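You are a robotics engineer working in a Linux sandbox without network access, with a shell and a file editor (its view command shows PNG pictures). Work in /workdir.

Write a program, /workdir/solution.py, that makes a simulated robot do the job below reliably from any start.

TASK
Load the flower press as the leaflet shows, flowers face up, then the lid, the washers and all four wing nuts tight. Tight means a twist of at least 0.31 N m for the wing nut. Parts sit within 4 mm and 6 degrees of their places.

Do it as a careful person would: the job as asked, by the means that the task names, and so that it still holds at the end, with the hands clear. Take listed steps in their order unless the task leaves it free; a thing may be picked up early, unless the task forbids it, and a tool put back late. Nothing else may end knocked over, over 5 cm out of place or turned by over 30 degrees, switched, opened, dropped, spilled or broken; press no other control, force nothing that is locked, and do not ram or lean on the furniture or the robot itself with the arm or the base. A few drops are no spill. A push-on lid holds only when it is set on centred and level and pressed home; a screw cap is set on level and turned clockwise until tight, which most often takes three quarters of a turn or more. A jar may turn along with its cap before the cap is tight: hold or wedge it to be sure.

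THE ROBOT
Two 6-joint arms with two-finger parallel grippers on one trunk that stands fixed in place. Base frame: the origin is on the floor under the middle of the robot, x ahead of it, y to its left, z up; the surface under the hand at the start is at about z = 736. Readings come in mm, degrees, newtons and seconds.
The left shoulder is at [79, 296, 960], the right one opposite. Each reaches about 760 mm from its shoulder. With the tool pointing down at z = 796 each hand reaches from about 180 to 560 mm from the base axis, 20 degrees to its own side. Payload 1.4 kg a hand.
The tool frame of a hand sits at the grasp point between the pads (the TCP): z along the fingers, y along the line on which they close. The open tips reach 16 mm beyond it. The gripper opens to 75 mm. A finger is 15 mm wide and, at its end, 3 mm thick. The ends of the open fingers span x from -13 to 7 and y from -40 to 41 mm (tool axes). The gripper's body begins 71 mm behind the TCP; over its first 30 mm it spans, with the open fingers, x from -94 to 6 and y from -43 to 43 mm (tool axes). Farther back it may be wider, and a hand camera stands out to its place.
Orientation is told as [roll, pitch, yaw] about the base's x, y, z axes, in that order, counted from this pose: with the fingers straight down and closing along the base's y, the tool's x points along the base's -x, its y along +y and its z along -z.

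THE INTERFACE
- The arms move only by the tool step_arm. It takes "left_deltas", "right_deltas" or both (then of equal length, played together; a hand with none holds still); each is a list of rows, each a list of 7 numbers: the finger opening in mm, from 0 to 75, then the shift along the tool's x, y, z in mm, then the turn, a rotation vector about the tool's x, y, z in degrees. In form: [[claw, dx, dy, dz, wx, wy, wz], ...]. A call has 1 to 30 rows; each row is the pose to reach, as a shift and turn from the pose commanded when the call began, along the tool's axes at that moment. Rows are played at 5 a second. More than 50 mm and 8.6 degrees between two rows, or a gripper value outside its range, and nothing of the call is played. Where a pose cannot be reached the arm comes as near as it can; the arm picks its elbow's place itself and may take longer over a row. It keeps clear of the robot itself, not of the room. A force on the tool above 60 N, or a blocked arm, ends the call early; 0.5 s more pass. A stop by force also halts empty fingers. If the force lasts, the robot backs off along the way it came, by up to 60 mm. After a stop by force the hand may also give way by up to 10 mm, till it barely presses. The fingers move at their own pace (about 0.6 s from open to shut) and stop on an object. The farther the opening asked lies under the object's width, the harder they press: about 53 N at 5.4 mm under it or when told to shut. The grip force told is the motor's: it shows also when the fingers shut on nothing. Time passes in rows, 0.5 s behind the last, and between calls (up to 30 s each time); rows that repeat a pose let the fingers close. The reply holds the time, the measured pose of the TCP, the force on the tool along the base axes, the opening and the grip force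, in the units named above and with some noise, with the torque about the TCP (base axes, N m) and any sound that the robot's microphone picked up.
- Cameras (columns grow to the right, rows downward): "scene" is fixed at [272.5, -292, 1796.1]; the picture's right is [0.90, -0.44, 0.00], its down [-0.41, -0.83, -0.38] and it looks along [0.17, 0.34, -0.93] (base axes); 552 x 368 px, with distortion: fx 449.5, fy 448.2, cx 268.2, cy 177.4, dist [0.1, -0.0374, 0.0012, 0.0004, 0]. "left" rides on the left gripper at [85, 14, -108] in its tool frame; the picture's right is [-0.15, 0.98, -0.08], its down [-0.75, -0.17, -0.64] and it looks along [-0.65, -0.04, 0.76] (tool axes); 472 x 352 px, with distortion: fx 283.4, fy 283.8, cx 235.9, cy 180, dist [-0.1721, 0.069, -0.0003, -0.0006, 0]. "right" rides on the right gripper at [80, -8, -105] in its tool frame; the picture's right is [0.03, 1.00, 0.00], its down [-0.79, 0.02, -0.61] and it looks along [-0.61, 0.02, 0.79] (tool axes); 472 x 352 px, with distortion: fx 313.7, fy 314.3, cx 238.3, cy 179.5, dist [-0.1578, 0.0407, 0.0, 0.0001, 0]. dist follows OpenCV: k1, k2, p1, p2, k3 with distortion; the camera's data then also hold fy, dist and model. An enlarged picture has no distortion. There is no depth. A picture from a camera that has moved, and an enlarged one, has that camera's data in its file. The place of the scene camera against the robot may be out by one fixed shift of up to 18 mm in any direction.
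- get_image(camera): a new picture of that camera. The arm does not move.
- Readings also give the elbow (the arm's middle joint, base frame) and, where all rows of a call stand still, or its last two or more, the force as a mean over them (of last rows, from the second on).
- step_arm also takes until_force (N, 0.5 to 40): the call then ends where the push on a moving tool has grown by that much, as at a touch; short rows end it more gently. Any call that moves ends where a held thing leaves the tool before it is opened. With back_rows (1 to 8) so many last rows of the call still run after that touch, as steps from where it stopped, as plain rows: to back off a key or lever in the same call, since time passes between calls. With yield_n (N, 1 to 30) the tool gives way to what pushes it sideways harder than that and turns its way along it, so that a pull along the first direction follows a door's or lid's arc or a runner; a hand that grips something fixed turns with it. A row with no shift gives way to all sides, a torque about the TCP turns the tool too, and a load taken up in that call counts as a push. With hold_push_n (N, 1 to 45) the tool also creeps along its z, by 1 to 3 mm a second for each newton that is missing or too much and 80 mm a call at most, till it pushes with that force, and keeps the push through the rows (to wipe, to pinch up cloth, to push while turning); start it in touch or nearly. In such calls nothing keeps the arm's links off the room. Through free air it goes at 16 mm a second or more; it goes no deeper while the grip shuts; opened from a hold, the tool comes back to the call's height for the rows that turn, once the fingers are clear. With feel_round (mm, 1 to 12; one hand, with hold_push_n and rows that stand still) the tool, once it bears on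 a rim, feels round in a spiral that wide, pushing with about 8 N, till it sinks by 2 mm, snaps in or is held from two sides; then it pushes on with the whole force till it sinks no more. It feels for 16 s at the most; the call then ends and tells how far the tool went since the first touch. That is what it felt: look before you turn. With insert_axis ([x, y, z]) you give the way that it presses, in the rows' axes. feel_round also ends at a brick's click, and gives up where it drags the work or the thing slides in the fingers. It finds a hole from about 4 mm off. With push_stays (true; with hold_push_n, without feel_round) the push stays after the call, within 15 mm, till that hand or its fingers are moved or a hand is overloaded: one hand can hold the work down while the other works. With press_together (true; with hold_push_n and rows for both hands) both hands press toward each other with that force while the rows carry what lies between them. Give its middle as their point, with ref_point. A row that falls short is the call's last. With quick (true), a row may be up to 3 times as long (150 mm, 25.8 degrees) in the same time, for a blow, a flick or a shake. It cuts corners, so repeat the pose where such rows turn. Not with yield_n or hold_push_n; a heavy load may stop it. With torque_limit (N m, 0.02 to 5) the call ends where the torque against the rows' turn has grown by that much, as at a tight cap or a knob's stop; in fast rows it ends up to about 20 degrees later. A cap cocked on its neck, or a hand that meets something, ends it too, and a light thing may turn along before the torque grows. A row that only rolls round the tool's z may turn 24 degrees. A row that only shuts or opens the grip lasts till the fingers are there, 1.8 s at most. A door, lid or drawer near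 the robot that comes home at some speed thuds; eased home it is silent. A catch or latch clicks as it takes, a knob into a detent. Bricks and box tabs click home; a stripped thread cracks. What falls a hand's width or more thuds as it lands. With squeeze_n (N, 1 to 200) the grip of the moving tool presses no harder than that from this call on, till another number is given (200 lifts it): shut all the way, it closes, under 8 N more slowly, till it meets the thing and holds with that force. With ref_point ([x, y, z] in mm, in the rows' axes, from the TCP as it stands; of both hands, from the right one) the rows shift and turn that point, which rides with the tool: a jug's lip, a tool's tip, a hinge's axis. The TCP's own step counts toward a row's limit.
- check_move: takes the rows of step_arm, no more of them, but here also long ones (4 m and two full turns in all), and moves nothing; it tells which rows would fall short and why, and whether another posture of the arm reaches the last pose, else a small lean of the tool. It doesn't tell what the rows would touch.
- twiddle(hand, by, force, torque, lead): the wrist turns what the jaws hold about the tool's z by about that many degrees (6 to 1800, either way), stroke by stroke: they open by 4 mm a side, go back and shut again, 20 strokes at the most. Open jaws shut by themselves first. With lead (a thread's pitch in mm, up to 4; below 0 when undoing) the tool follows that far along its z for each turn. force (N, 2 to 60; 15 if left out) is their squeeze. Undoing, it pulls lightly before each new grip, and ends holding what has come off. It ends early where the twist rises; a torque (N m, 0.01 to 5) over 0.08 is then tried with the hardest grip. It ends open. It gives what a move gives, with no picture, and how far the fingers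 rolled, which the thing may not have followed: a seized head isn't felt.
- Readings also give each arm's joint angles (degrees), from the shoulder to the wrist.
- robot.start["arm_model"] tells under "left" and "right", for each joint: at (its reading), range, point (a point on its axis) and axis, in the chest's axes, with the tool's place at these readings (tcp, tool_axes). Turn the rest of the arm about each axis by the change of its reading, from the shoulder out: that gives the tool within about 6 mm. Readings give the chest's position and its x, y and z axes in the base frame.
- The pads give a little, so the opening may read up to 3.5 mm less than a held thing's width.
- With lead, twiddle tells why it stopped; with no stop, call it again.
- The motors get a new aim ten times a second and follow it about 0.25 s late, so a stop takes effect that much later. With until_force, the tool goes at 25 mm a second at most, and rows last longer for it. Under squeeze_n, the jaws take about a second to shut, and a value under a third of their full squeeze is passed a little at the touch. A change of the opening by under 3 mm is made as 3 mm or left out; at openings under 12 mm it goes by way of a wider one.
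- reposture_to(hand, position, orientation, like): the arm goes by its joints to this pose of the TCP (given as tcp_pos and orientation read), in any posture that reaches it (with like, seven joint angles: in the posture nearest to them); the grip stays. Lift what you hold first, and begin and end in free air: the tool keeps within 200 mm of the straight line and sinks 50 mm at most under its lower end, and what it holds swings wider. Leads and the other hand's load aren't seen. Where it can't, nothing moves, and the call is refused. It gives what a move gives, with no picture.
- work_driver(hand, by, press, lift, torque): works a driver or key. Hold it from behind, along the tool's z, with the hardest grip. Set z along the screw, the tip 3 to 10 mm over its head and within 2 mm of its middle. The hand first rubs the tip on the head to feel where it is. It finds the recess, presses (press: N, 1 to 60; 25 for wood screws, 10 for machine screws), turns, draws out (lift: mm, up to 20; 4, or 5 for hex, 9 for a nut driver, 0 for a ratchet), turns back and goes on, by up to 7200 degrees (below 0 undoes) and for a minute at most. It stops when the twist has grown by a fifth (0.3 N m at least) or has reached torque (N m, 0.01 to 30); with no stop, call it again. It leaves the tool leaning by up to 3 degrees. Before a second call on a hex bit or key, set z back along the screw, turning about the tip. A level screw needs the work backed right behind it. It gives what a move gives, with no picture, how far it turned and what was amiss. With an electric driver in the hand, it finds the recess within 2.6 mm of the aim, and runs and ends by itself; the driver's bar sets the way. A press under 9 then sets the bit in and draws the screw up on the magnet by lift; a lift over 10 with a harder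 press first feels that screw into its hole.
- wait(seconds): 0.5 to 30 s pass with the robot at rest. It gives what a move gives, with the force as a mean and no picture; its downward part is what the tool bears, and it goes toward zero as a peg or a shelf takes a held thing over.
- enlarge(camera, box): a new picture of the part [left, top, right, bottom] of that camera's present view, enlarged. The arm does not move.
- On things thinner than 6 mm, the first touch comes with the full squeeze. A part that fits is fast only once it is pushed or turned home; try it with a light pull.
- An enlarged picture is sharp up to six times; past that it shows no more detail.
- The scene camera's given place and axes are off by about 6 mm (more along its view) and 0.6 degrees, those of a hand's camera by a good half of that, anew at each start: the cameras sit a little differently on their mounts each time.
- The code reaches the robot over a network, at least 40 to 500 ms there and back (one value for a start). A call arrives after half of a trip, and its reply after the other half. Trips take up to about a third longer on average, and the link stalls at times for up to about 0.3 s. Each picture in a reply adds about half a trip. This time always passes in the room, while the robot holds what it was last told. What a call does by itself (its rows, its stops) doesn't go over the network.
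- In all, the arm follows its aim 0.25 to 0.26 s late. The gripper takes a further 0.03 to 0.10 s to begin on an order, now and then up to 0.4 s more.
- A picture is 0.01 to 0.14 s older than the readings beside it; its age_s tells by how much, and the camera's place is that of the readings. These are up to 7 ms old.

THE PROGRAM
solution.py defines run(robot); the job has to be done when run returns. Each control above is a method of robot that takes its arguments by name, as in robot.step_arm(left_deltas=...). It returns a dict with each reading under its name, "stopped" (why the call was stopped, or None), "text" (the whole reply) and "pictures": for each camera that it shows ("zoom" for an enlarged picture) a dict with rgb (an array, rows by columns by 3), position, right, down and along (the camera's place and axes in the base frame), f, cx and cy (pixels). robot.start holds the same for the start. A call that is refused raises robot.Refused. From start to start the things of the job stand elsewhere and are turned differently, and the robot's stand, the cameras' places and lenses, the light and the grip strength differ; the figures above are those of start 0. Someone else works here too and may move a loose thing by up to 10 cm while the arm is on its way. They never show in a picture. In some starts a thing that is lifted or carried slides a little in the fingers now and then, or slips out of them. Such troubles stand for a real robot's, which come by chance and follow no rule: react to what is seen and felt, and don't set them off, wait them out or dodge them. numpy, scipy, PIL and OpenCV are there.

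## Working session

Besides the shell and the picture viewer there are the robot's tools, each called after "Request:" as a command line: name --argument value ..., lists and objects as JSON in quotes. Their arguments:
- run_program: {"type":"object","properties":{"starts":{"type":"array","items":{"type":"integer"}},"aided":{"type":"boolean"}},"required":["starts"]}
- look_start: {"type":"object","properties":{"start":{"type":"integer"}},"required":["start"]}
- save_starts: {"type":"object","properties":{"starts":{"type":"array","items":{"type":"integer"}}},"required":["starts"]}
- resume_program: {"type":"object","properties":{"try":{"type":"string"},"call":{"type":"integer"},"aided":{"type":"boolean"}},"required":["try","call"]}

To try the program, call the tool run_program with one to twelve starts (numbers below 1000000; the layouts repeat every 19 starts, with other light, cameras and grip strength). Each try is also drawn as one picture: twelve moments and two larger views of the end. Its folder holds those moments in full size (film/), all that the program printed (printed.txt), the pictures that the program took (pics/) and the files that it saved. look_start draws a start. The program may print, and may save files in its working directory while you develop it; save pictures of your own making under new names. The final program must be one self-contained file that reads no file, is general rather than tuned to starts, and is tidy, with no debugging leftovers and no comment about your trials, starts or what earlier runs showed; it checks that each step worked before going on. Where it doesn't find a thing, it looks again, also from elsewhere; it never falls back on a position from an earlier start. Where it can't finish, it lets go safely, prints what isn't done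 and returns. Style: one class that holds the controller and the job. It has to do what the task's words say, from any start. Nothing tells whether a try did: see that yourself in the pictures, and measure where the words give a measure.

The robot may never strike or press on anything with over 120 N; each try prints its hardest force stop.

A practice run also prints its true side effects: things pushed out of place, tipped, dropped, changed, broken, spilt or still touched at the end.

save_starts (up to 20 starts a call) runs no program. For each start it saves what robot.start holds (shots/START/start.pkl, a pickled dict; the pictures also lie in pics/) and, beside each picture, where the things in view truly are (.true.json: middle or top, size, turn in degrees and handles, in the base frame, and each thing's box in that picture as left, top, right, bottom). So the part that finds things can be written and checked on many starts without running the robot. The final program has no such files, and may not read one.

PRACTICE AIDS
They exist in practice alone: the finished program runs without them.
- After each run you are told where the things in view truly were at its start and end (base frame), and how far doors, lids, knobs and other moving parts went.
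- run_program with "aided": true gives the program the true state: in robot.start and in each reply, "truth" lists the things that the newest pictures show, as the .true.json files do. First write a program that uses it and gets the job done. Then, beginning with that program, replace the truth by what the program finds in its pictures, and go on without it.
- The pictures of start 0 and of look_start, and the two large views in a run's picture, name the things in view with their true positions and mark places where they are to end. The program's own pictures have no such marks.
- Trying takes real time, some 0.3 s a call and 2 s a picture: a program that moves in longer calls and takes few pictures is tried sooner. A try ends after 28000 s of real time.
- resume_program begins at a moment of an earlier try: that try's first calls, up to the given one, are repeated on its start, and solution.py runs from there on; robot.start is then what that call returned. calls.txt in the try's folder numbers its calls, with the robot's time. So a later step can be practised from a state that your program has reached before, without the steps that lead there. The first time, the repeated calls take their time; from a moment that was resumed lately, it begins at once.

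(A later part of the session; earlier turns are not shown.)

```bash
cd /workdir && cat src/30_camera.py src/35_shapes.py src/50_fit.py
```

```text
    # ------------------------------------------------------------------ pictures

    @staticmethod
    def camera_pose(picture):
        axes = np.array([picture["right"], picture["down"], picture["along"]]).T
        return pose(rot(rotvec(axes)), picture["position"])

    def look(self, arm=None, points=None):
        """An undistorted picture from a hand or the scene camera, enlarged to frame the points."""
        name = arm.name if arm else "scene"
        lens = self.lenses[name]
        tool = self.hand(arm) if arm else None
        frame = tool @ arm.mount if arm else self.scene_pose
        size = np.array(lens["rgb"].shape[1::-1])
        low, high = np.zeros(2), size
        if points is not None:
            seen = apply(inverse(frame), points)
            flat = np.clip(seen[:, :2] / np.maximum(seen[:, 2:], 10), -1.1, 1.1)
            square = (flat ** 2).sum(1, keepdims=True)
            pixels = flat * (1 + lens["dist"][0] * square + lens["dist"][1] * square ** 2) * lens["f"]
            pixels = np.clip(pixels + [lens["cx"], lens["cy"]], 0, size)
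            span = size * np.clip((np.ptp(pixels, axis=0) / size).max(), 1 / 6, 1)
            low = np.clip((pixels.min(0) + pixels.max(0) - span) / 2, 0, size - span)
            high = low + span
        box = [int(round(edge)) for edge in (*low, *high)]
        picture = self.call("enlarge", camera=name, box=box)["pictures"]["zoom"]
        return Record(rgb=np.asarray(picture["rgb"]), f=picture["f"], frame=frame, tool=tool, name=name,
                      centre=np.array([picture["cx"], picture["cy"]]),
                      angles=self.link_angles(arm) if arm else None, opening=self.opening(arm) if arm else None)

    @staticmethod
    def around(place, radius):
        """Points that span a ball."""
        return np.asarray(place, float) + radius * np.vstack([np.eye(3), -np.eye(3)])

    @staticmethod
    def project(view, points):
        seen = (np.asarray(points, float) - view.frame[:3, 3]) @ view.frame[:3, :3]
        return seen[..., :2] / np.maximum(seen[..., 2:], 1.0) * view.f + view.centre

    @staticmethod
    def rays(view, pixels):
        flat = (np.asarray(pixels, float) - view.centre) / view.f
        return flat @ view.frame[:3, :2].T + view.frame[:3, 2]

    def lift(self, view, pixels, height):
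        """The points at a height that these pixels show."""
        rays = self.rays(view, pixels)
        return view.frame[:3, 3] + rays * (height - view.frame[2, 3]) / rays[..., 2:]

    @staticmethod
    def rectify(view, plane, shape, pitch, image=None):
        """The picture as it lies on a plane: rows along the plane's x, columns along its y."""
        seen = inverse(view.frame) @ plane
        lens = np.array([[view.f, 0, view.centre[0]], [0, view.f, view.centre[1]], [0, 0, 1]])
        warp = lens @ np.c_[seen[:3, 1] * pitch, seen[:3, 0] * pitch, seen[:3, 3]]
        flat = cv2.warpPerspective(view.rgb if image is None else image, warp, tuple(shape[::-1]),
                                   flags=cv2.INTER_LINEAR | cv2.WARP_INVERSE_MAP)
        rows, columns = np.ogrid[:shape[0], :shape[1]]
        flat[warp[2, 0] * columns + warp[2, 1] * rows + warp[2, 2] <= 0] = 0
        return flat

    def tone(self, view):
        """Redness and blueness against the bare table, and the logarithm of the brightness."""
        if not hasattr(view, "tone"):
            red, green, blue = np.log(view.rgb.astype(np.float32) + 10).transpose(2, 0, 1)
            view.tone = np.dstack([red - green, blue - green, (red + green + blue) / 3])
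        return view.tone - self.table_tone.get(view.name, 0)

    def peer(self, arm, place, distance, yaw=None, slant=0):
        """Puts a hand's camera so far from a place, as steeply above it as the arm allows."""
        spot = apply(arm.mount, distance * unit(np.array([0, -0.25, 1])))
        hinge = unit(np.cross(place - arm.shoulder, UP))
        choices = []
        for tilt, turn in product(range(slant, 75, 6), range(-180, 180, 15)):
            tool = pose(rot(hinge * tilt), place) @ self.aimed([0, 0, 0], turn, -24, point=spot)
            q, room = self.solve(arm, tool)
            points = apply(tool, self.hand_points(75))
            if room > 4 and points[:, 2].min() > self.table + 100 and np.abs(points[:, 1]).max() < 600:
                wrong_way = 0 if yaw is None else abs(wrap(turn - yaw, 180))
                choices.append((tilt + wrong_way + 0.04 * np.abs(q - arm.q).sum() - 0.3 * min(room, 20), tool))
        return bool(choices) and self.travel(arm, min(choices, key=lambda choice: choice[0])[1], claw=75)
    # ------------------------------------------------------------------ shapes

    # The kit at a scale of one; each origin is in the middle of the underside.
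    STUDS = np.array([[52.0, 29.0], [-52.0, -29.0], [52.0, -29.0], [-52.0, 29.0]])
    BOARD, CARD, LID, WASHER, STUD_TOP, DOWEL_TOP = 18.0, 4.0, 9.0, 3.0, 74.0, 45.5
    WING = [(5.5, 2), (12, 4), (16, 10), (15.6, 17), (10.5, 18), (5.5, 8.3)]
    TRAY_FLOOR, TRAY_TOP = 3.5, 13.5

    def make_thing(self, kind, frame, face=None):
        if kind == "base":
            parts = [block(159, 95.4, 0, self.BOARD), block(159, 95.4, self.BOARD, self.BOARD + 0.02)]
            parts += [post(x, y, (2.75, self.BOARD), (2.75, 71.5), (1.5, self.STUD_TOP)) for x, y in self.STUDS]
            parts += [post(x, 0, (3.75, self.BOARD), (3.75, 44), (2.2, self.DOWEL_TOP)) for x in (-65.2, 65.2)]
        elif kind == "card":
            parts = [block(120, 50, 0, self.CARD), block(120, 50, self.CARD, self.CARD + 0.02)]
        elif kind == "lid":
            parts = [block(160, 96, 0, self.LID), block(160, 96, self.LID, self.LID + 0.02),
                     post(0, 0, (11, self.LID), (11, 27)), post(0, 0, (11, 27), (13, 29), (13, 32), (11, 34))]
            parts += [post(x, y, (3.25, self.LID + 0.02), (3.25, self.LID + 0.04)) for x, y in self.STUDS]
        elif kind == "washer":
            parts = [post(0, 0, (9, 0), (9, self.WASHER))]
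            parts += [post(0, 0, (r, self.WASHER), (r, self.WASHER + 0.02)) for r in (4, 8.9)]
        else:
            parts = [post(0, 0, (7.4, 0), (6.1, 9)), post(0, 0, (3.85, 9), (3.85, 9.02))]
            parts += [solid((side * r, y, z) for r, z in self.WING for y in (-1.5, 1.5)) for side in (-1, 1)]
        return Record(kind=kind, face=face, parts=parts, frame=frame, scale=self.scale, tilts=(0,), tried=[])

    def make_tray(self, frame, length, width):
        parts = [block(length, width, 0, self.TRAY_FLOOR)]
        for side in (-1, 1):
            parts.append(block(5, width, 0, self.TRAY_TOP, x=side * (length / 2 - 2.5)))
            parts.append(block(length, 5, 0, self.TRAY_TOP, y=side * (width / 2 - 2.5)))
        if frame[1, 3] < 50:
            parts.append(block(8, 0.76 * width, 0, self.TRAY_TOP, x=-14))
        return Record(kind="tray", face=None, parts=parts, frame=frame, scale=1.0, tried=[])

    def hand_at(self, tool, claw):
        return Record(parts=self.hand_parts(round(claw)), frame=tool, scale=1.0)

    @staticmethod
    @cache
    def hand_parts(claw):
        """The fingers and the gripper's body, in the tool's axes."""
        levels = [(13.8, -5, 3), (-10, -29, 5.5), (-66, -86, 27)]
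        fingers = [solid((x, side * (claw / 2 + y), z) for z, back, thick in pair for x in (back, 7.3) for y in (0, thick))
                   for side in (-1, 1) for pair in zip(levels, levels[1:])]
        return fingers + [block(100, 100, -101, -64, x=-44)]

    @staticmethod
    @cache
    def hand_edges(claw):
        z = np.r_[14, 14, 14, 14:-45:-3]
        back = np.r_[4, 1, -2, np.interp(z[3:], [-45, -30, 14], [-70, -50, -5])]
        thick = np.interp(z, [-66, -10, 14], [27, 5.5, 3])
        side = [np.c_[x + 0 * z, claw / 2 + out * thick, z] for x in (7.3, back) for out in (0, 1)]
        body = [(x, y, z) for x, z in ((-94, -71), (6, -66), (72, -88), (105, -110)) for y in (0, 14, 28, 43)]
        side = np.vstack(side + body + [(6, claw / 2 + 27, -66), (-86, claw / 2 + 27, -66)])
        return np.vstack([side, side * [1, -1, 1]])

    def hand_points(self, claw, held=None):
        """Points on the outside of the hand and of what it holds, in the tool's axes."""
        points = self.hand_edges(round(claw))
        return np.vstack([points, apply(held.grip, self.corners(held))]) if held else points

    @staticmethod
    def corners(thing):
        return np.vstack([part.points for part in thing.parts]) * thing.scale

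    @staticmethod
    def hides(thing, eye, points, margin):
        """Which points the thing, grown by a margin, hides from the eye."""
        local = apply(inverse(thing.frame), np.vstack([eye, points])) / thing.scale
        hidden = np.zeros(len(points), bool)
        for part in thing.parts:
            outside = local @ part.planes[:, :3].T + part.planes[:, 3] - margin
            fall = outside[0] - outside[1:] + 1e-9
            enters = np.where(fall > 0, outside[0] / fall, 0).max(1)
            leaves = np.where(fall < 0, outside[0] / fall, 1).min(1)
            hidden |= np.maximum(enters, 0) < np.minimum(leaves, 1)
        return hidden

    def in_sight(self, view, points):
        """Which points lie in the picture and clear of the hand."""
        pixels = self.project(view, points)
        seen = ((pixels > 3) & (pixels < np.array(view.rgb.shape[1::-1]) - 4)).all(1)
        if view.tool is not None:
            seen &= ~self.hides(self.hand_at(view.tool, view.opening), view.frame[:3, 3], points, 1.0)
        return seen

    @staticmethod
    def outside(thing, places):
        """How far places lie outside a thing's footprint; below zero within."""
        half = np.abs(np.vstack([part.points for part in thing.parts])[:, :2]).max(0) * thing.scale
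        local = (np.asarray(places, float)[..., :2] - thing.frame[:2, 3]) @ spin(bearing(thing.frame[:, 0]))[:2, :2]
        beyond = np.abs(local) - half
        return norm(np.maximum(beyond, 0)) + np.minimum(beyond.max(-1), 0)

    def middle(self, thing):
        corners = self.corners(thing)
        return apply(thing.frame, (corners.min(0) + corners.max(0)) / 2)

    @staticmethod
    def distance(thing, points):
        """About how near the nearest of the points comes to a thing; below zero within."""
        local = apply(inverse(thing.frame), points) / thing.scale
        return min((local @ part.planes[:, :3].T + part.planes[:, 3]).max(1).min() for part in thing.parts)

    def others(self, thing):
        """All known things but this one; what is fitted to the press goes where the press goes."""
        for part in self.fitted:
            if part is not thing:
                part.frame = self.press.frame @ part.seat
        fitted = [part for part in self.fitted if part.kind != "lid"]
        return [other for other in self.things + fitted if other is not thing]
    # ------------------------------------------------------------------ fitting shapes to pictures

    @staticmethod
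    def sample(image, pixels):
        """The image's values at these pixels."""
        pixels = np.asarray(pixels, float)
        return np.stack([ndimage.map_coordinates(layer, [pixels[..., 1], pixels[..., 0]], order=1, mode="nearest")
                         for layer in np.atleast_3d(image).transpose(2, 0, 1)], -1)

    def outline(self, thing, view, alone=False):
        """Points on the visible outlines of a thing's parts, and their outward normals in the picture."""
        points, normals = [], []
        for part in thing.parts:
            corners = apply(thing.frame, part.points * thing.scale)
            pixels = self.project(view, corners)
            ring = cv2.convexHull(pixels.astype(np.float32), returnPoints=False).ravel()
            ring = np.r_[ring, ring[0]]
            sides = np.diff(pixels[ring], axis=0)
            along = np.r_[0, np.cumsum(norm(sides))]
            count = int(np.clip(along[-1] / 5, 14, 500))
            marks = (np.arange(count) + 0.5) * along[-1] / count
            points.append(np.stack([np.interp(marks, along, axis) for axis in corners[ring].T], 1))
            normals.append(unit(sides[np.searchsorted(along, marks) - 1]) @ [[0, -1], [1, 0]])
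        points, normals = np.vstack(points), np.vstack(normals)
        seen = self.in_sight(view, points) & ~self.hides(thing, view.frame[:3, 3], points, -0.05)
        for other in [] if alone else self.others(thing):
            if other.kind != "tray" and norm((other.frame - thing.frame)[:3, 3]) < 220:
                seen &= ~self.hides(other, view.frame[:3, 3], points, -0.7)
        return points[seen], normals[seen]

    def edges_near(self, thing, view, reach):
        """For each outline point: how it moves with the thing, and the offsets and strengths of nearby edges."""
        points, normals = self.outline(thing, view)
        pixels = self.project(view, points)
        zoom = view.f / ((points - view.frame[:3, 3]) @ view.frame[:3, 2])
        step = max(0.6, reach * np.median(zoom) / 16) if len(zoom) else 1.0
        steps = np.arange(-19, 20) * step
        image = blur(view.rgb.astype(np.float32) + 10, max(0.8, 0.7 * step))
        lines = pixels[:, None] + normals[:, None] * steps[:, None]
        sideways = normals[:, None, ::-1] * [1, -1]
        colours = sum(self.sample(image, lines + sideways * aside) for aside in (-2, 0, 2)) / 3
        rise = (colours[:, 4:] - colours[:, :-4]) / ndimage.maximum_filter1d(colours, 11, axis=1)[:, 2:-2]
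        change = norm(rise @ [[1.2, 0, 0.13], [-1.2, -1.2, 0.13], [0, 1.2, 0.13]])
        before, here, after = change[:, :-2], change[:, 1:-1], change[:, 2:]
        rest = np.clip((after - before) / (2 * np.abs(2 * here - before - after) + 1e-9), -0.5, 0.5)
        strength = here * ((here > before) & (here >= after))
        flat = (pixels - view.centre) / view.f
        across = np.c_[normals, -(normals * flat).sum(1)] @ view.frame[:3, :3].T
        lever = points - thing.frame[:3, 3]
        slope = np.c_[across, np.radians(np.cross(lever, across)), (lever * across).sum(1), normals]
        return slope, (steps[3:-3] + rest * step) / zoom[:, None], strength, 1 / zoom

    def fit(self, thing, views, spread, reach=5.0, axes=np.eye(3)):
        """Moves a thing until its outline lies on edges of the pictures; returns the share that does.

        The spread tells how far it may be off: shift and turn in the given axes and, if given, scale.
        """
        spread = np.r_[spread, [0] * (7 - len(spread)), [0.5 * (len(views) > 1)] * 2 * len(views)] + 1e-5
        prior = np.diag(spread ** -2)
        prior[:6, :6] = np.kron(np.eye(2), axes[:3, :3]) @ prior[:6, :6] @ np.kron(np.eye(2), axes[:3, :3].T)
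        frame, scale, change, support = thing.frame, thing.scale, np.zeros(len(spread)), 0.0
        for reach in (reach, reach / 2.5, min(reach / 5, 1.0)):
            slopes, offsets, strength, pixel = zip(*(self.edges_near(thing, view, reach) for view in views))
            own = sparse.block_diag([part[:, 7:] for part in slopes]).toarray()
            slope = np.c_[np.vstack(slopes)[:, :7], own]
            offsets, strength, pixel = np.vstack(offsets), np.vstack(strength), np.concatenate(pixel)[:, None]
            if len(slope) < 12:
                return 0.0
            offsets = offsets + (slope[:, :7] @ change[:7])[:, None]
            clear = strength ** 2 / (strength ** 2 + 0.025 ** 2)
            merit = clear * (strength / (strength.max(1, keepdims=True) + 1e-9)) ** 0.7
            for width in reach * np.geomspace(0.5, 0.15, 10):
                width = np.maximum(width, np.maximum(0.8 * pixel, 0.2))
                miss = offsets - (slope @ change)[:, None]
                near = np.exp(-0.5 * (miss / width) ** 2)
                share = merit * near
                share /= share.sum(1, keepdims=True) + 0.15
                trust = min(1.0, 60 / len(slope)) / np.minimum(width[:, 0], 1.0) ** 2
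                normal = slope.T * (share.sum(1) * trust) @ slope + prior
                change += np.linalg.solve(normal, slope.T @ ((share * miss).sum(1) * trust) - prior @ change)
            thing.frame, thing.scale = nudged(frame, change), scale * (1 + change[6])
            support = (clear * near ** 0.25).max(1).mean()
            self.last = (slope, miss, share, near, clear)  # DEV
        return support

    def overhead(self, views, middle, half, pitch):
        """One picture of the level plane through a place, put together from the views."""
        corner = np.asarray(middle, float) - np.r_[np.broadcast_to(half, 2), 0]
        shape = (2 * np.broadcast_to(half, 2) / pitch).astype(int)
        tone, weight = np.zeros((*shape, 3), np.float32), np.zeros(shape, np.float32)
        for view in views:
            free = np.ones(view.rgb.shape[:2], np.uint8)
            for part in self.hand_at(view.tool, view.opening).parts if view.tool is not None else []:
                pixels = self.project(view, apply(view.tool, part.points))
                cv2.fillConvexPoly(free, cv2.convexHull(pixels.astype(np.int32)), 0)
            free = cv2.erode(free, disc(view.f / 100), borderValue=1) * np.pad(free[1:-1, 1:-1], 1)
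            inside = np.minimum(cv2.distanceTransform(free, cv2.DIST_L2, 3), 60) / 60
            smooth = blur(self.tone(view), max(0.3, 0.4 * pitch * view.f / norm(view.frame[:3, 3] - middle)))
            share = self.rectify(view, pose(None, corner), shape, pitch, inside) ** 3
            tone += self.rectify(view, pose(None, corner), shape, pitch, smooth) * share[..., None]
            weight += share
        eye = views[0].frame[:3, 3] if len(views) == 1 else middle + 5000 * UP
        return Record(rgb=tone, tone=tone / (weight[..., None] + 1e-20), known=weight > 1e-5, name=None, tool=None,
                      frame=pose(np.array([[0, 1, 0], [1, 0, 0], [0, 0, -1]]), eye),
                      f=(eye[2] - corner[2]) / pitch, centre=(eye - corner)[1::-1] / pitch)

    def scan(self, thing, views, stances, half, count=4):
        """Likely poses of a thing within a distance of its last, best first.

        Its outline is slid over the edges in the views, in each of the given poses.
        """
        extent = norm(self.corners(thing)).max()
        pitch = np.clip(max(extent / 40, np.max(half) / 500), 0.5, 2.0)
        level = apply(stances[0], thing.parts[1].points.mean(0))[2]
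        top = self.overhead(views, np.r_[thing.frame[:2, 3], level], np.add(half, 1.5 * extent), pitch)
        image = blur(top.tone * np.float32([1, 1, 0.3]), 0.8)
        rise = cv2.Sobel(image, cv2.CV_32F, 1, 0) + 1j * cv2.Sobel(image, cv2.CV_32F, 0, 1)
        power = (np.abs(rise) ** 2).sum(2)
        field = (rise ** 2).sum(2) / (cv2.dilate(power, disc(2)) + 0.1 ** 2)
        field *= ndimage.binary_erosion(top.known, iterations=3)
        size = int(1.5 * extent / pitch)
        last, found = thing.frame, []
        for thing.frame in stances:
            points, normals = self.outline(thing, top, alone=True)
            anchor = self.project(top, np.r_[thing.frame[:2, 3], level])
            cells = np.clip((self.project(top, points) - anchor).round().astype(int) + size, 0, 2 * size)
            kernel = np.zeros((2 * size + 1,) * 2, np.complex64)
            np.add.at(kernel, tuple(cells.T[::-1]), (normals @ [1, 1j]) ** 2 / len(points))
            score = cv2.filter2D(field.real, -1, kernel.real) + cv2.filter2D(field.imag, -1, kernel.imag)
            for row, column in np.argwhere((score == cv2.dilate(score, np.ones((9, 9)))) & (score > 0.12)):
                place = self.lift(top, [column, row], level)
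                if (np.abs(place[:2] - last[:2, 3]) < half).all():
                    found.append((score[row, column], pose(thing.frame, np.r_[place[:2], thing.frame[2, 3]])))
        best = []
        for score, thing.frame in sorted(found, key=lambda pair: -pair[0]):
            if len(best) < count and not self.clashes(thing):
                if all(self.apart(thing, thing.frame, other) > 0.2 * extent for _, other in best):
                    best.append((score, thing.frame))
        thing.frame = last
        return best

    def apart(self, thing, first, second):
        """How far a thing's ends are from each other in two poses, a half turn not counted."""
        reach = np.abs(self.corners(thing)).max(0) * [thing.kind != "washer", 0, 1]
        ends = np.array([reach, [0, 0, 0], reach * [-1, 1, 1]])
        return min(norm(apply(first, ends) - apply(second, order)).max() for order in (ends, ends[::-1]))
```

```bash
cd /workdir && cat src/55_find.py src/60_hands.py
```

```text
    # ------------------------------------------------------------------ finding things

    KIT = {"lid": 1, "base": 1, "card": 7, "nut": 4, "washer": 4}
    # Redness and blueness of the paper, and the share that is printed on; the last is a tray's floor.
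    FACES = {"daisy": (0.14, 0.25, 0.25), "pansy": (-0.03, -0.24, 0.2), "fern": (-0.08, 0.06, 0.15),
             "spacer": (0.12, -0.08, 0.0), None: (-0.4, 0.4, 0.2)}
    WORKPLACE = np.array([460.0, 60.0]), np.array([320.0, 540.0])

    def survey(self, rows, arms):
        """Pictures of the table from above, in rows at these distances from the robot."""
        views = []
        for arm in arms:
            columns = range(530, 50, -90) if arm is self.left else range(0, -400, -95)
            for number, x in enumerate(rows):
                for y in columns[::(-1) ** number]:
                    self.peer(arm, np.array([x, y, self.table]), 340, 90)
                    views.append(self.look(arm))
        return views

    def loose(self, kind):
        return [thing for thing in self.things if thing.kind == kind]

    def find_trays(self, views):
        """The two blue trays, the left one first."""
        top = self.overhead(views, np.array([480, 60, self.table + self.TRAY_TOP]), (320, 580), 2.0)
        blue = blur(top.tone[..., 1] - top.tone[..., 0], 0.7)
        level = 0.6 * np.percentile(blue[top.known], 93)
        found = []
        for contour in cv2.findContours((blue > level).astype(np.uint8), cv2.RETR_EXTERNAL, cv2.CHAIN_APPROX_NONE)[0]:
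            box = cv2.minAreaRect(contour)
            if 105 < min(box[1]) and max(box[1]) < 175:
                corners = self.lift(top, cv2.boxPoints(box), self.table + self.TRAY_TOP)
                frame = pose(spin(wrap(bearing(corners[1] - corners[0]), 90)), np.r_[corners.mean(0)[:2], self.table])
                found.append(self.make_tray(frame, *np.ptp(apply(inverse(frame), corners), axis=0)[:2]))
        return sorted(found, key=lambda tray: -tray.frame[1, 3])

    def guesses(self, kind, views):
        """Things of a kind that the pictures may show anywhere on the table, the likeliest first."""
        middle, half = self.WORKPLACE
        if kind == "nut":
            top = self.overhead(views, np.r_[middle, self.table + 8], half, 1.5)
            yellow = -blur(top.tone[..., 1], 1)
            yellow -= np.maximum(cv2.morphologyEx(yellow, cv2.MORPH_OPEN, disc(9)), -0.25)
            mass = blur(np.maximum(yellow - 0.08, 0) * (top.tone[..., 0] > -0.15), 5)
            peaks = np.argwhere((mass == cv2.dilate(mass, disc(9))) & (mass > 0.015))
            places = self.lift(top, peaks[np.argsort(-mass[tuple(peaks.T)]), ::-1], self.table + 8)
            return [self.make_thing(kind, pose(None, place - 8 * UP)) for place in places if place[0] < 655][:16]
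        thing = self.make_thing(kind, pose(None, np.r_[middle, self.table + self.TRAY_TOP * (kind != "base")]))
        stances = [pose(spin(yaw), thing.frame[:3, 3]) for yaw in range(0, 180, 180 if kind == "washer" else 4)]
        found, unsized = [], kind in ("lid", "card") and not self.press
        for score, frame in self.scan(thing, views, stances, half, 6 + 3 * self.KIT[kind]):
            thing = self.make_thing(kind, frame)
            corners = apply(frame, self.corners(thing))
            best = sorted(views, key=lambda view: norm(view.frame[:3, 3] - frame[:3, 3])
                          - 200 * self.in_sight(view, corners).mean())
            found.append((score + self.fit(thing, best[:2], [3, 3, 1, 0, 0, 3, 0.02 * unsized]), thing))
        self.dbg = found  # DEV
        return [thing for merit, thing in sorted(found, key=lambda pair: -pair[0]) if merit > 0.7]

    def clashes(self, thing):
        """Whether a thing would be where another is known to be."""
        place = self.middle(thing)
        for other in self.things if thing is self.press else self.others(thing):
            if other is thing or any(other is arm.held for arm in self.arms):
                continue
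            if other.kind == "tray" and thing.kind != "base":
                continue
            if other.kind in ("nut", "washer"):
                if thing.kind in ("nut", "washer") and norm((self.middle(other) - place)[:2]) < 11:
                    return True
            elif self.outside(other, place) < {"nut": -3, "washer": -3, "card": 12}.get(thing.kind, 25):
                return True
        return False

    def stances(self, thing, heights):
        """Poses in which a thing may rest at its place, on ground of these heights."""
        step = {"washer": 180, "nut": 12}.get(thing.kind, 4)
        return [self.resting(thing, spin(yaw) @ rot([tilt, 0, 0]), np.r_[self.middle(thing)[:2], height])
                for height in heights for tilt in thing.tilts for yaw in range(0, 360 if tilt else 180, step)]

    def resting(self, thing, turn, place):
        """The pose in which a thing, turned so, has its middle above a place and its lowest point level with it."""
        corners = self.corners(thing) @ turn.T
        return pose(turn, place - np.r_[(corners.min(0) + corners.max(0))[:2] / 2, corners[:, 2].min()])

    def underside(self, thing):
        """The height of the ground on which a thing rests."""
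        lowest = apply(thing.frame, self.corners(thing))[:, 2].min()
        return min(self.grounds(thing), key=lambda height: abs(height - lowest))

    def grounds(self, thing):
        """The heights at which a thing may have come to rest at its place."""
        heights, bare = [], True
        for other in self.others(thing) if thing.kind not in ("base", "tray") else []:
            beyond = self.outside(other, self.middle(thing))
            if other.kind == "tray" and beyond < 5:
                levels = {"nut": [self.TRAY_FLOOR], "washer": [self.TRAY_TOP, self.TRAY_FLOOR]}
                heights += [self.table + level for level in levels.get(thing.kind, [self.TRAY_TOP])]
                bare &= beyond > -5
            elif other.kind in ("base", "lid", "card") and beyond < 0:
                heights.append(apply(other.frame, other.parts[1].points * other.scale)[:, 2].mean())
        return heights + [self.table] * bool(bare)

    def read_face(self, card, views):
        """Notes what a card shows, and turns its +x toward the flower's head or the fern's tip."""
        top = self.overhead(views, self.middle(card), 70, 1.0)
        x, y = np.mgrid[-54:55:2, -20:21:2].reshape(2, -1)
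        pixels = self.project(top, apply(card.frame, np.c_[x, y, 0 * x + self.CARD] * card.scale))
        seen = self.sample(top.known.astype(float), pixels)[:, 0] > 0.99
        x, y, tone = x[seen], y[seen], self.sample(top.tone, pixels[seen])
        if seen.mean() < 0.4:
            return None
        paper = np.median(tone, axis=0)[:2]
        ink = norm(tone[:, :2] - paper) > 0.08
        looks = np.r_[paper, ink.mean()]
        face = min(self.FACES, key=lambda name: norm((looks - self.FACES[name]) * [2.5, 1, 1.5]))
        if face and (ink @ (x - x.mean()) < 0) != (face == "fern"):
            card.frame = card.frame @ pose(spin(180))
        return face

    def looks_right(self, thing, view):
        """Whether a thing has its own colour where it is taken to be."""
        if thing.kind == "card":
            face = self.read_face(thing, [view])
            thing.face = thing.face or face
            return face is not None and face == thing.face
        if thing.kind not in ("nut", "washer"):
            return True
        pixels = self.project(view, apply(thing.frame, self.corners(thing)))
        blue = np.percentile(self.sample(self.tone(view), 0.8 * pixels[:, None] + 0.2 * pixels[::5])[..., 1], 15)
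        self.dbg = blue  # DEV
        return (blue < -0.2) == (thing.kind == "nut")

    def spot(self, thing, views, half=18, heights=None):
        """Finds a thing near its last place in close pictures; tells whether it is there."""
        last, found = thing.frame, []
        small = thing.kind in ("nut", "washer")
        tilt = {"lid": 1.5, "nut": 2.0}.get(thing.kind, 0.0)
        stances = self.stances(thing, heights or [self.underside(thing)])
        for score, frame in self.scan(thing, views[:1], stances, half, 6):
            reversed_ = frame[2, 2] > 0.5 and frame[:, 0] @ last[:, 0] < 0
            thing.frame = frame @ pose(spin(180 * reversed_))
            support = self.fit(thing, views, [2, 2, 0.3, tilt, tilt, 4], 3 if small else 5)
            print('   spot', thing.kind, '%.2f %.2f' % (score, support), self.middle(thing), '%.0f %.0f' % (bearing(thing.frame[:, 0]), lean(thing.frame))) if not found else 0  # DEV
            if support > 0.58 and not self.clashes(thing) and any(self.looks_right(thing, view) for view in views):
                found.append((support + score, thing.frame))
        thing.frame = max(found, key=lambda pair: pair[0])[1] if found else last
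        return bool(found)

    def close_up(self, arm, thing, margin=22):
        return self.look(arm, self.around(self.middle(thing), np.abs(self.corners(thing)[:, 0]).max() + margin))

    def inspect(self, arm, thing, half=18):
        """Looks at a thing from above and from aside; tells whether it is within a distance of its place."""
        views = []
        for yaw, slant in ((90, 0), (0, 24)):
            self.peer(arm, self.middle(thing), 265 + half, yaw, slant)
            views.append(self.close_up(arm, thing, half + 6))
        thing.tilts = (0, 96, 118) if thing.kind == "nut" else (0,)
        there = any(self.spot(thing, order, half, self.grounds(thing)) for order in (views, views[::-1]))
        thing.tilts = (min(thing.tilts, key=lambda tilt: abs(tilt - lean(thing.frame))),)
        return there

    def forget(self, thing):
        self.things = [other for other in self.things if other is not thing]

    def nearer_arm(self, place):
        return min(self.arms, key=lambda arm: norm(place[:2] - arm.shoulder[:2]))

    def take_stock(self, kinds, rows, arms=None):
        """Looks over the table for the trays and for the missing things of these kinds."""
        views = self.survey(rows, arms or self.arms)
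        for tray in self.find_trays(views):
            known = [other for other in self.loose("tray") if self.outside(other, tray.frame[:3, 3]) < 50]
            if known:
                self.relocate(known[0], tray.frame)
            else:
                self.things.append(tray)
        for kind in kinds:
            wanted = self.KIT[kind] - sum(thing.kind == kind for thing in self.fitted)
            for thing in self.guesses(kind, views) if len(self.loose(kind)) < wanted else []:
                if len(self.loose(kind)) < wanted and not self.clashes(thing):
                    if self.inspect(self.nearer_arm(self.middle(thing)), thing):
                        self.things.append(thing)
            if kind == "card" and self.loose(kind) and not self.press:
                self.rescale(np.median([card.scale for card in self.loose(kind)]) - 0.01)

    def rescale(self, scale):
        self.scale = scale
        for thing in self.things:
            if thing.kind != "tray":
                thing.scale = scale
    # ------------------------------------------------------------------ grasping

    SQUEEZE = {"card": 7, "lid": 50, "washer": 20, "nut": 25, "base": 25, "tray": 50}

    def clearance(self, tool, claw, held=None):
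        """How much room the hand has beside it in a pose; its fingertips may just touch the ground."""
        hand = self.hand_at(shifted(tool, 3 * UP), claw)
        points = apply(hand.frame, self.hand_points(claw))
        room = points[:, 2].min() - self.table
        for other in self.others(held):
            near = points[self.outside(other, points) < 25]
            if len(near):
                room = min(room, self.distance(other, near), self.distance(hand, apply(other.frame, self.corners(other))))
        return room

    def strain(self, arm, tool, claw, held=None):
        """A cost for a pose that grows as reach and room get tight, and is infinite where they fail."""
        reach = min(self.solve(arm, shifted(tool, height * UP))[1] for height in (0, 45))
        room = self.clearance(tool, claw, held) if reach > 3 else 0
        return 20 / min(reach, 25) + 10 / min(room, 5) if room > 2 else np.inf

    def holds(self, thing):
        """Ways to take a thing: the spot under the fingertips, the hand's yaw against the thing's,
        how far ahead of the spot the fingers are, their pitch, roll and opening, and a cost."""
        around = range(0, 360, 15)
        if thing.kind == "tray":
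            rim = thing.parts[1].points[:, 0].mean()
            return [((rim, y, 6), yaw, 0, 0, 0, 26, 0) for y in (-70, 0, 70) for yaw in (-90, 90)]
        if thing.kind == "base":
            pairs = product((-52, 52), (0, 180), (0, 15, 30))
            return ([((x, 0, 54), yaw, 0, pitch, 0, 75, pitch / 20) for x, yaw, pitch in pairs]
                    + [((x, y, 58), yaw, 0, 35, 0, 26, 12) for x, y in self.STUDS for yaw in around[::2]])
        if thing.kind == "card":
            return [((0, 0, low), yaw, -13, 5, roll, 68, low + abs(roll))
                    for low, yaw, roll in product((-3, 0), (0, 180), (0, -3, 3)) if low or not roll]
        if thing.kind == "lid":
            return [((0, 0, 19), yaw, 0, pitch, 0, 50, pitch / 10 + abs(wrap(yaw - 90, 180)) / 60)
                    for yaw, pitch in product(around, range(0, 45, 8))]
        if thing.kind == "washer":
            return [((0, 0, low), yaw, 0, pitch, roll, 32, low + pitch / 5 + abs(roll) / 3)
                    for low, yaw, pitch, roll in product((-3, -0.4), around, range(0, 45, 8), (0, -7, 7))
                    if low < -1 or not roll]
        if lean(thing.frame) < 45:
            return [((0, 0, low), yaw, ahead, pitch, 0, 18, low / 3 + pitch / 5 + 2 * (ahead < 0))
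                    for (low, ahead), yaw, pitch in product(((8.5, 14), (11, 13), (13.5, 12), (11, -13)),
                                                            (0, 180), (0, 15, 30))]
        by_wing_tips = [((0, 0, 13), 90 * side, 0, pitch, 0, claw, 11 - side * pitch / 4 - claw / 8)
                        for side, pitch, claw in product((-1, 1), (-38, -32, -20, 0, 20, 35, 45), (39, 45))]
        return by_wing_tips + [((0, 0, 9), yaw + half, 0, pitch, 0, 30 + abs(yaw) / 4, 15 + abs(yaw) / 5 + pitch / 10)
                               for yaw, half, pitch in product(range(-60, 61, 20), (0, 180), (0, 20, 35))]

    def choose_grasp(self, thing, errand):
        """The best hand and grasp for a thing, or None; errand gives the cost of what follows."""
        best, ground = None, self.underside(thing)
        for spot, yaw, ahead, pitch, roll, claw, cost in sorted(self.holds(thing), key=lambda hold: hold[-1]):
            yaw += bearing(thing.frame[:, 0])
            place = apply(thing.frame, np.multiply(spot, thing.scale)) + spin(yaw)[:, 0] * ahead
            lowest = ground + (spot[2] * thing.scale if lean(thing.frame) < 45 else -0.4)
            tool = self.aimed(place, yaw, pitch, roll, point=(0.5 + pitch / 18, 0, 10))
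            tool = shifted(tool, UP * (lowest - apply(tool, [(7.3, 0, 14), (-5, 0, 14)])[:, 2].min()))
            grip = inverse(tool) @ thing.frame
            cost += 3 * sum(norm(gap(grip, tried)) < 3 for tried in thing.tried)
            for arm in self.arms if best is None or cost + 2.8 < best.cost else ():
                total = cost + self.strain(arm, tool, claw)
                if total < (best.cost if best else np.inf):
                    total += errand(arm, thing, grip)
                if total < (best.cost if best else np.inf):
                    best = Record(arm=arm, grip=grip, claw=claw, cost=total)
                    best.dbg = (arm.name, spot, round(yaw), ahead, pitch, roll, claw, float(round(total, 1)))  # DEV
        print('grasp', thing.kind, self.middle(thing), best and best.dbg)  # DEV
        return best

    def seize(self, thing, grasp):
        """Closes a hand on a thing, unless the thing is no longer where it was."""
        def goal(height=0):
            return shifted(thing.frame @ inverse(grasp.grip), height * UP)

        def seen(reach):
            return self.fit(thing, [self.close_up(arm, thing, 10)], [2, 2, 0.1, 0, 0, 3], reach) > 0.5

        arm, expected = grasp.arm, thing.frame
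        self.travel(arm, goal(35), grasp.claw)
        there = seen(8) if thing.kind == "tray" else self.spot(thing, [self.close_up(arm, thing)])
        if not there or self.apart(thing, expected, thing.frame) > 12:
            return False
        thing.tried.append(grasp.grip)
        self.move(arm, goal(22), goal(1), step=5)
        for _ in range(2):
            if not seen(4):
                self.move(arm, goal(35))
                return False
            self.settle(arm, goal(), within=0.7, angle=1.0, tries=3)
        self.grip(arm, 0, squeeze_n=self.SQUEEZE[thing.kind])
        if thing.kind == "nut":
            self.spot(thing, [self.close_up(arm, thing, 10)], 10)
        else:
            seen(4)
        thing.grip = inverse(self.hand(arm)) @ thing.frame
        print('  seized', self.opening(arm), gap(thing.grip, grasp.grip))  # DEV
        return True

    def pick_up(self, thing, errand):
        """Lifts a thing; returns the arm that holds it, or None once the thing has been looked for anew."""
        grasp = self.choose_grasp(thing, errand)
        if grasp and self.seize(thing, grasp):
            grasp.arm.held = thing
            if self.move(grasp.arm, shifted(self.hand(grasp.arm), 25 * UP), step=5) and self.see_held(grasp.arm):
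                return grasp.arm
            self.let_go(grasp.arm)
        if not self.inspect(self.nearer_arm(self.middle(thing)), thing):
            self.forget(thing)
        return None

    def see_held(self, arm, views=None, spread=(2, 0.7, 0.7, 1, 2, 1.5)):
        """Measures how a thing sits in the fingers; tells whether it is still there."""
        thing, tool, found = arm.held, self.hand(arm), []
        thing.frame = tool @ thing.grip
        views = views or [self.close_up(arm, thing, 12)]
        for x, pitch in product((0, -5, 5), (0, -10, 10)):
            thing.frame = tool @ nudged(thing.grip, np.array([x, 0, 0, 0, pitch, 0]))
            found.append((self.fit(thing, views, np.multiply(spread, 2 if found else 1), 4, tool), thing.frame))
            if found[0][0] > 0.72:
                break
        support, thing.frame = max(found, key=lambda pair: pair[0])
        print('   held %.2f %d' % (support, len(found)), gap(inverse(tool) @ thing.frame, thing.grip), self.opening(arm))  # DEV
        if support > 0.55:
            thing.grip = inverse(tool) @ thing.frame
        return support > 0.55

    def let_go(self, arm):
        """Opens a hand a little and draws it up."""
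        if arm.held:
            arm.held.frame = self.hand(arm) @ arm.held.grip
        self.grip(arm, min(75, max(self.opening(arm) + 12, 18)))
        arm.held = None
        self.move(arm, shifted(self.hand(arm), 35 * UP), step=8)

    def fetch(self, kind, face, errand):
        """Gets a loose thing of a kind into a hand, wherever it has got to; returns that arm."""
        searches = 0
        for _ in range(14):
            choice = [thing for thing in self.loose(kind) if thing.face == face]
            if not choice:
                searches += 1
                if searches > 3:
                    break
                self.take_stock([kind], [(500,), (250, 420, 590), (300, 470)][searches - 1])
                continue
            thing = min(choice, key=lambda thing: thing.frame[0, 3] + 100 * len(thing.tried))
            if lean(thing.frame) > 45:
                self.set_aside(thing)
                continue
            arm = self.pick_up(thing, errand)
            if arm:
                return arm
        raise RuntimeError(f"no {face or kind} could be {'picked up' if choice else 'found'}")

    def set_aside(self, nut):
        """Puts a nut on a free spot near the robot, as nearly upright as the hand can turn it."""
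        def berth(arm, thing, grip):
            spots = np.array(list(product(range(200, 330, 20), range(-370, -150, 20), [self.table + 0.5])))
            room = np.min([self.outside(other, spots) for other in self.others(thing)], axis=0)
            merit = np.minimum(room, 50) - np.abs(norm((spots - arm.shoulder)[:, :2]) - 280) / 8
            for tilt in (0, 12, 22, 30, 38, *thing.tilts):
                turn = rot([tilt, 0, 0])
                lowest = apply(self.resting(thing, turn, 0) @ inverse(grip), self.hand_points(44))[:, 2].min()
                for spot in spots[np.argsort(-merit)[:6]] if lowest > (3 if 0 < tilt < 45 else -1) else []:
                    tools = [self.resting(thing, spin(yaw) @ turn, spot) @ inverse(grip) for yaw in range(0, 360, 15)]
                    costs = [self.strain(arm, tool, 44, thing) + (tilt > 45) * 5 * (tool @ grip)[0, 2] for tool in tools]
                    if min(costs) < np.inf:
                        return min(costs) + tilt / 10, tools[np.argmin(costs)]
            return np.inf, None

        arm = self.pick_up(nut, lambda *how: berth(*how)[0])
        if not arm:
            return
        tool = berth(arm, nut, nut.grip)[1]
        tool = shifted(self.hand(arm), -24 * UP) if tool is None else tool
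        if self.travel(arm, shifted(tool, 15 * UP)) and self.move(arm, tool, step=4):
            self.settle(arm, tool, within=(3, 3, 0.8), angle=2, tries=2)
        self.let_go(arm)
        nut.tried = []
        if not self.inspect(arm, nut, 25):
            self.forget(nut)
```

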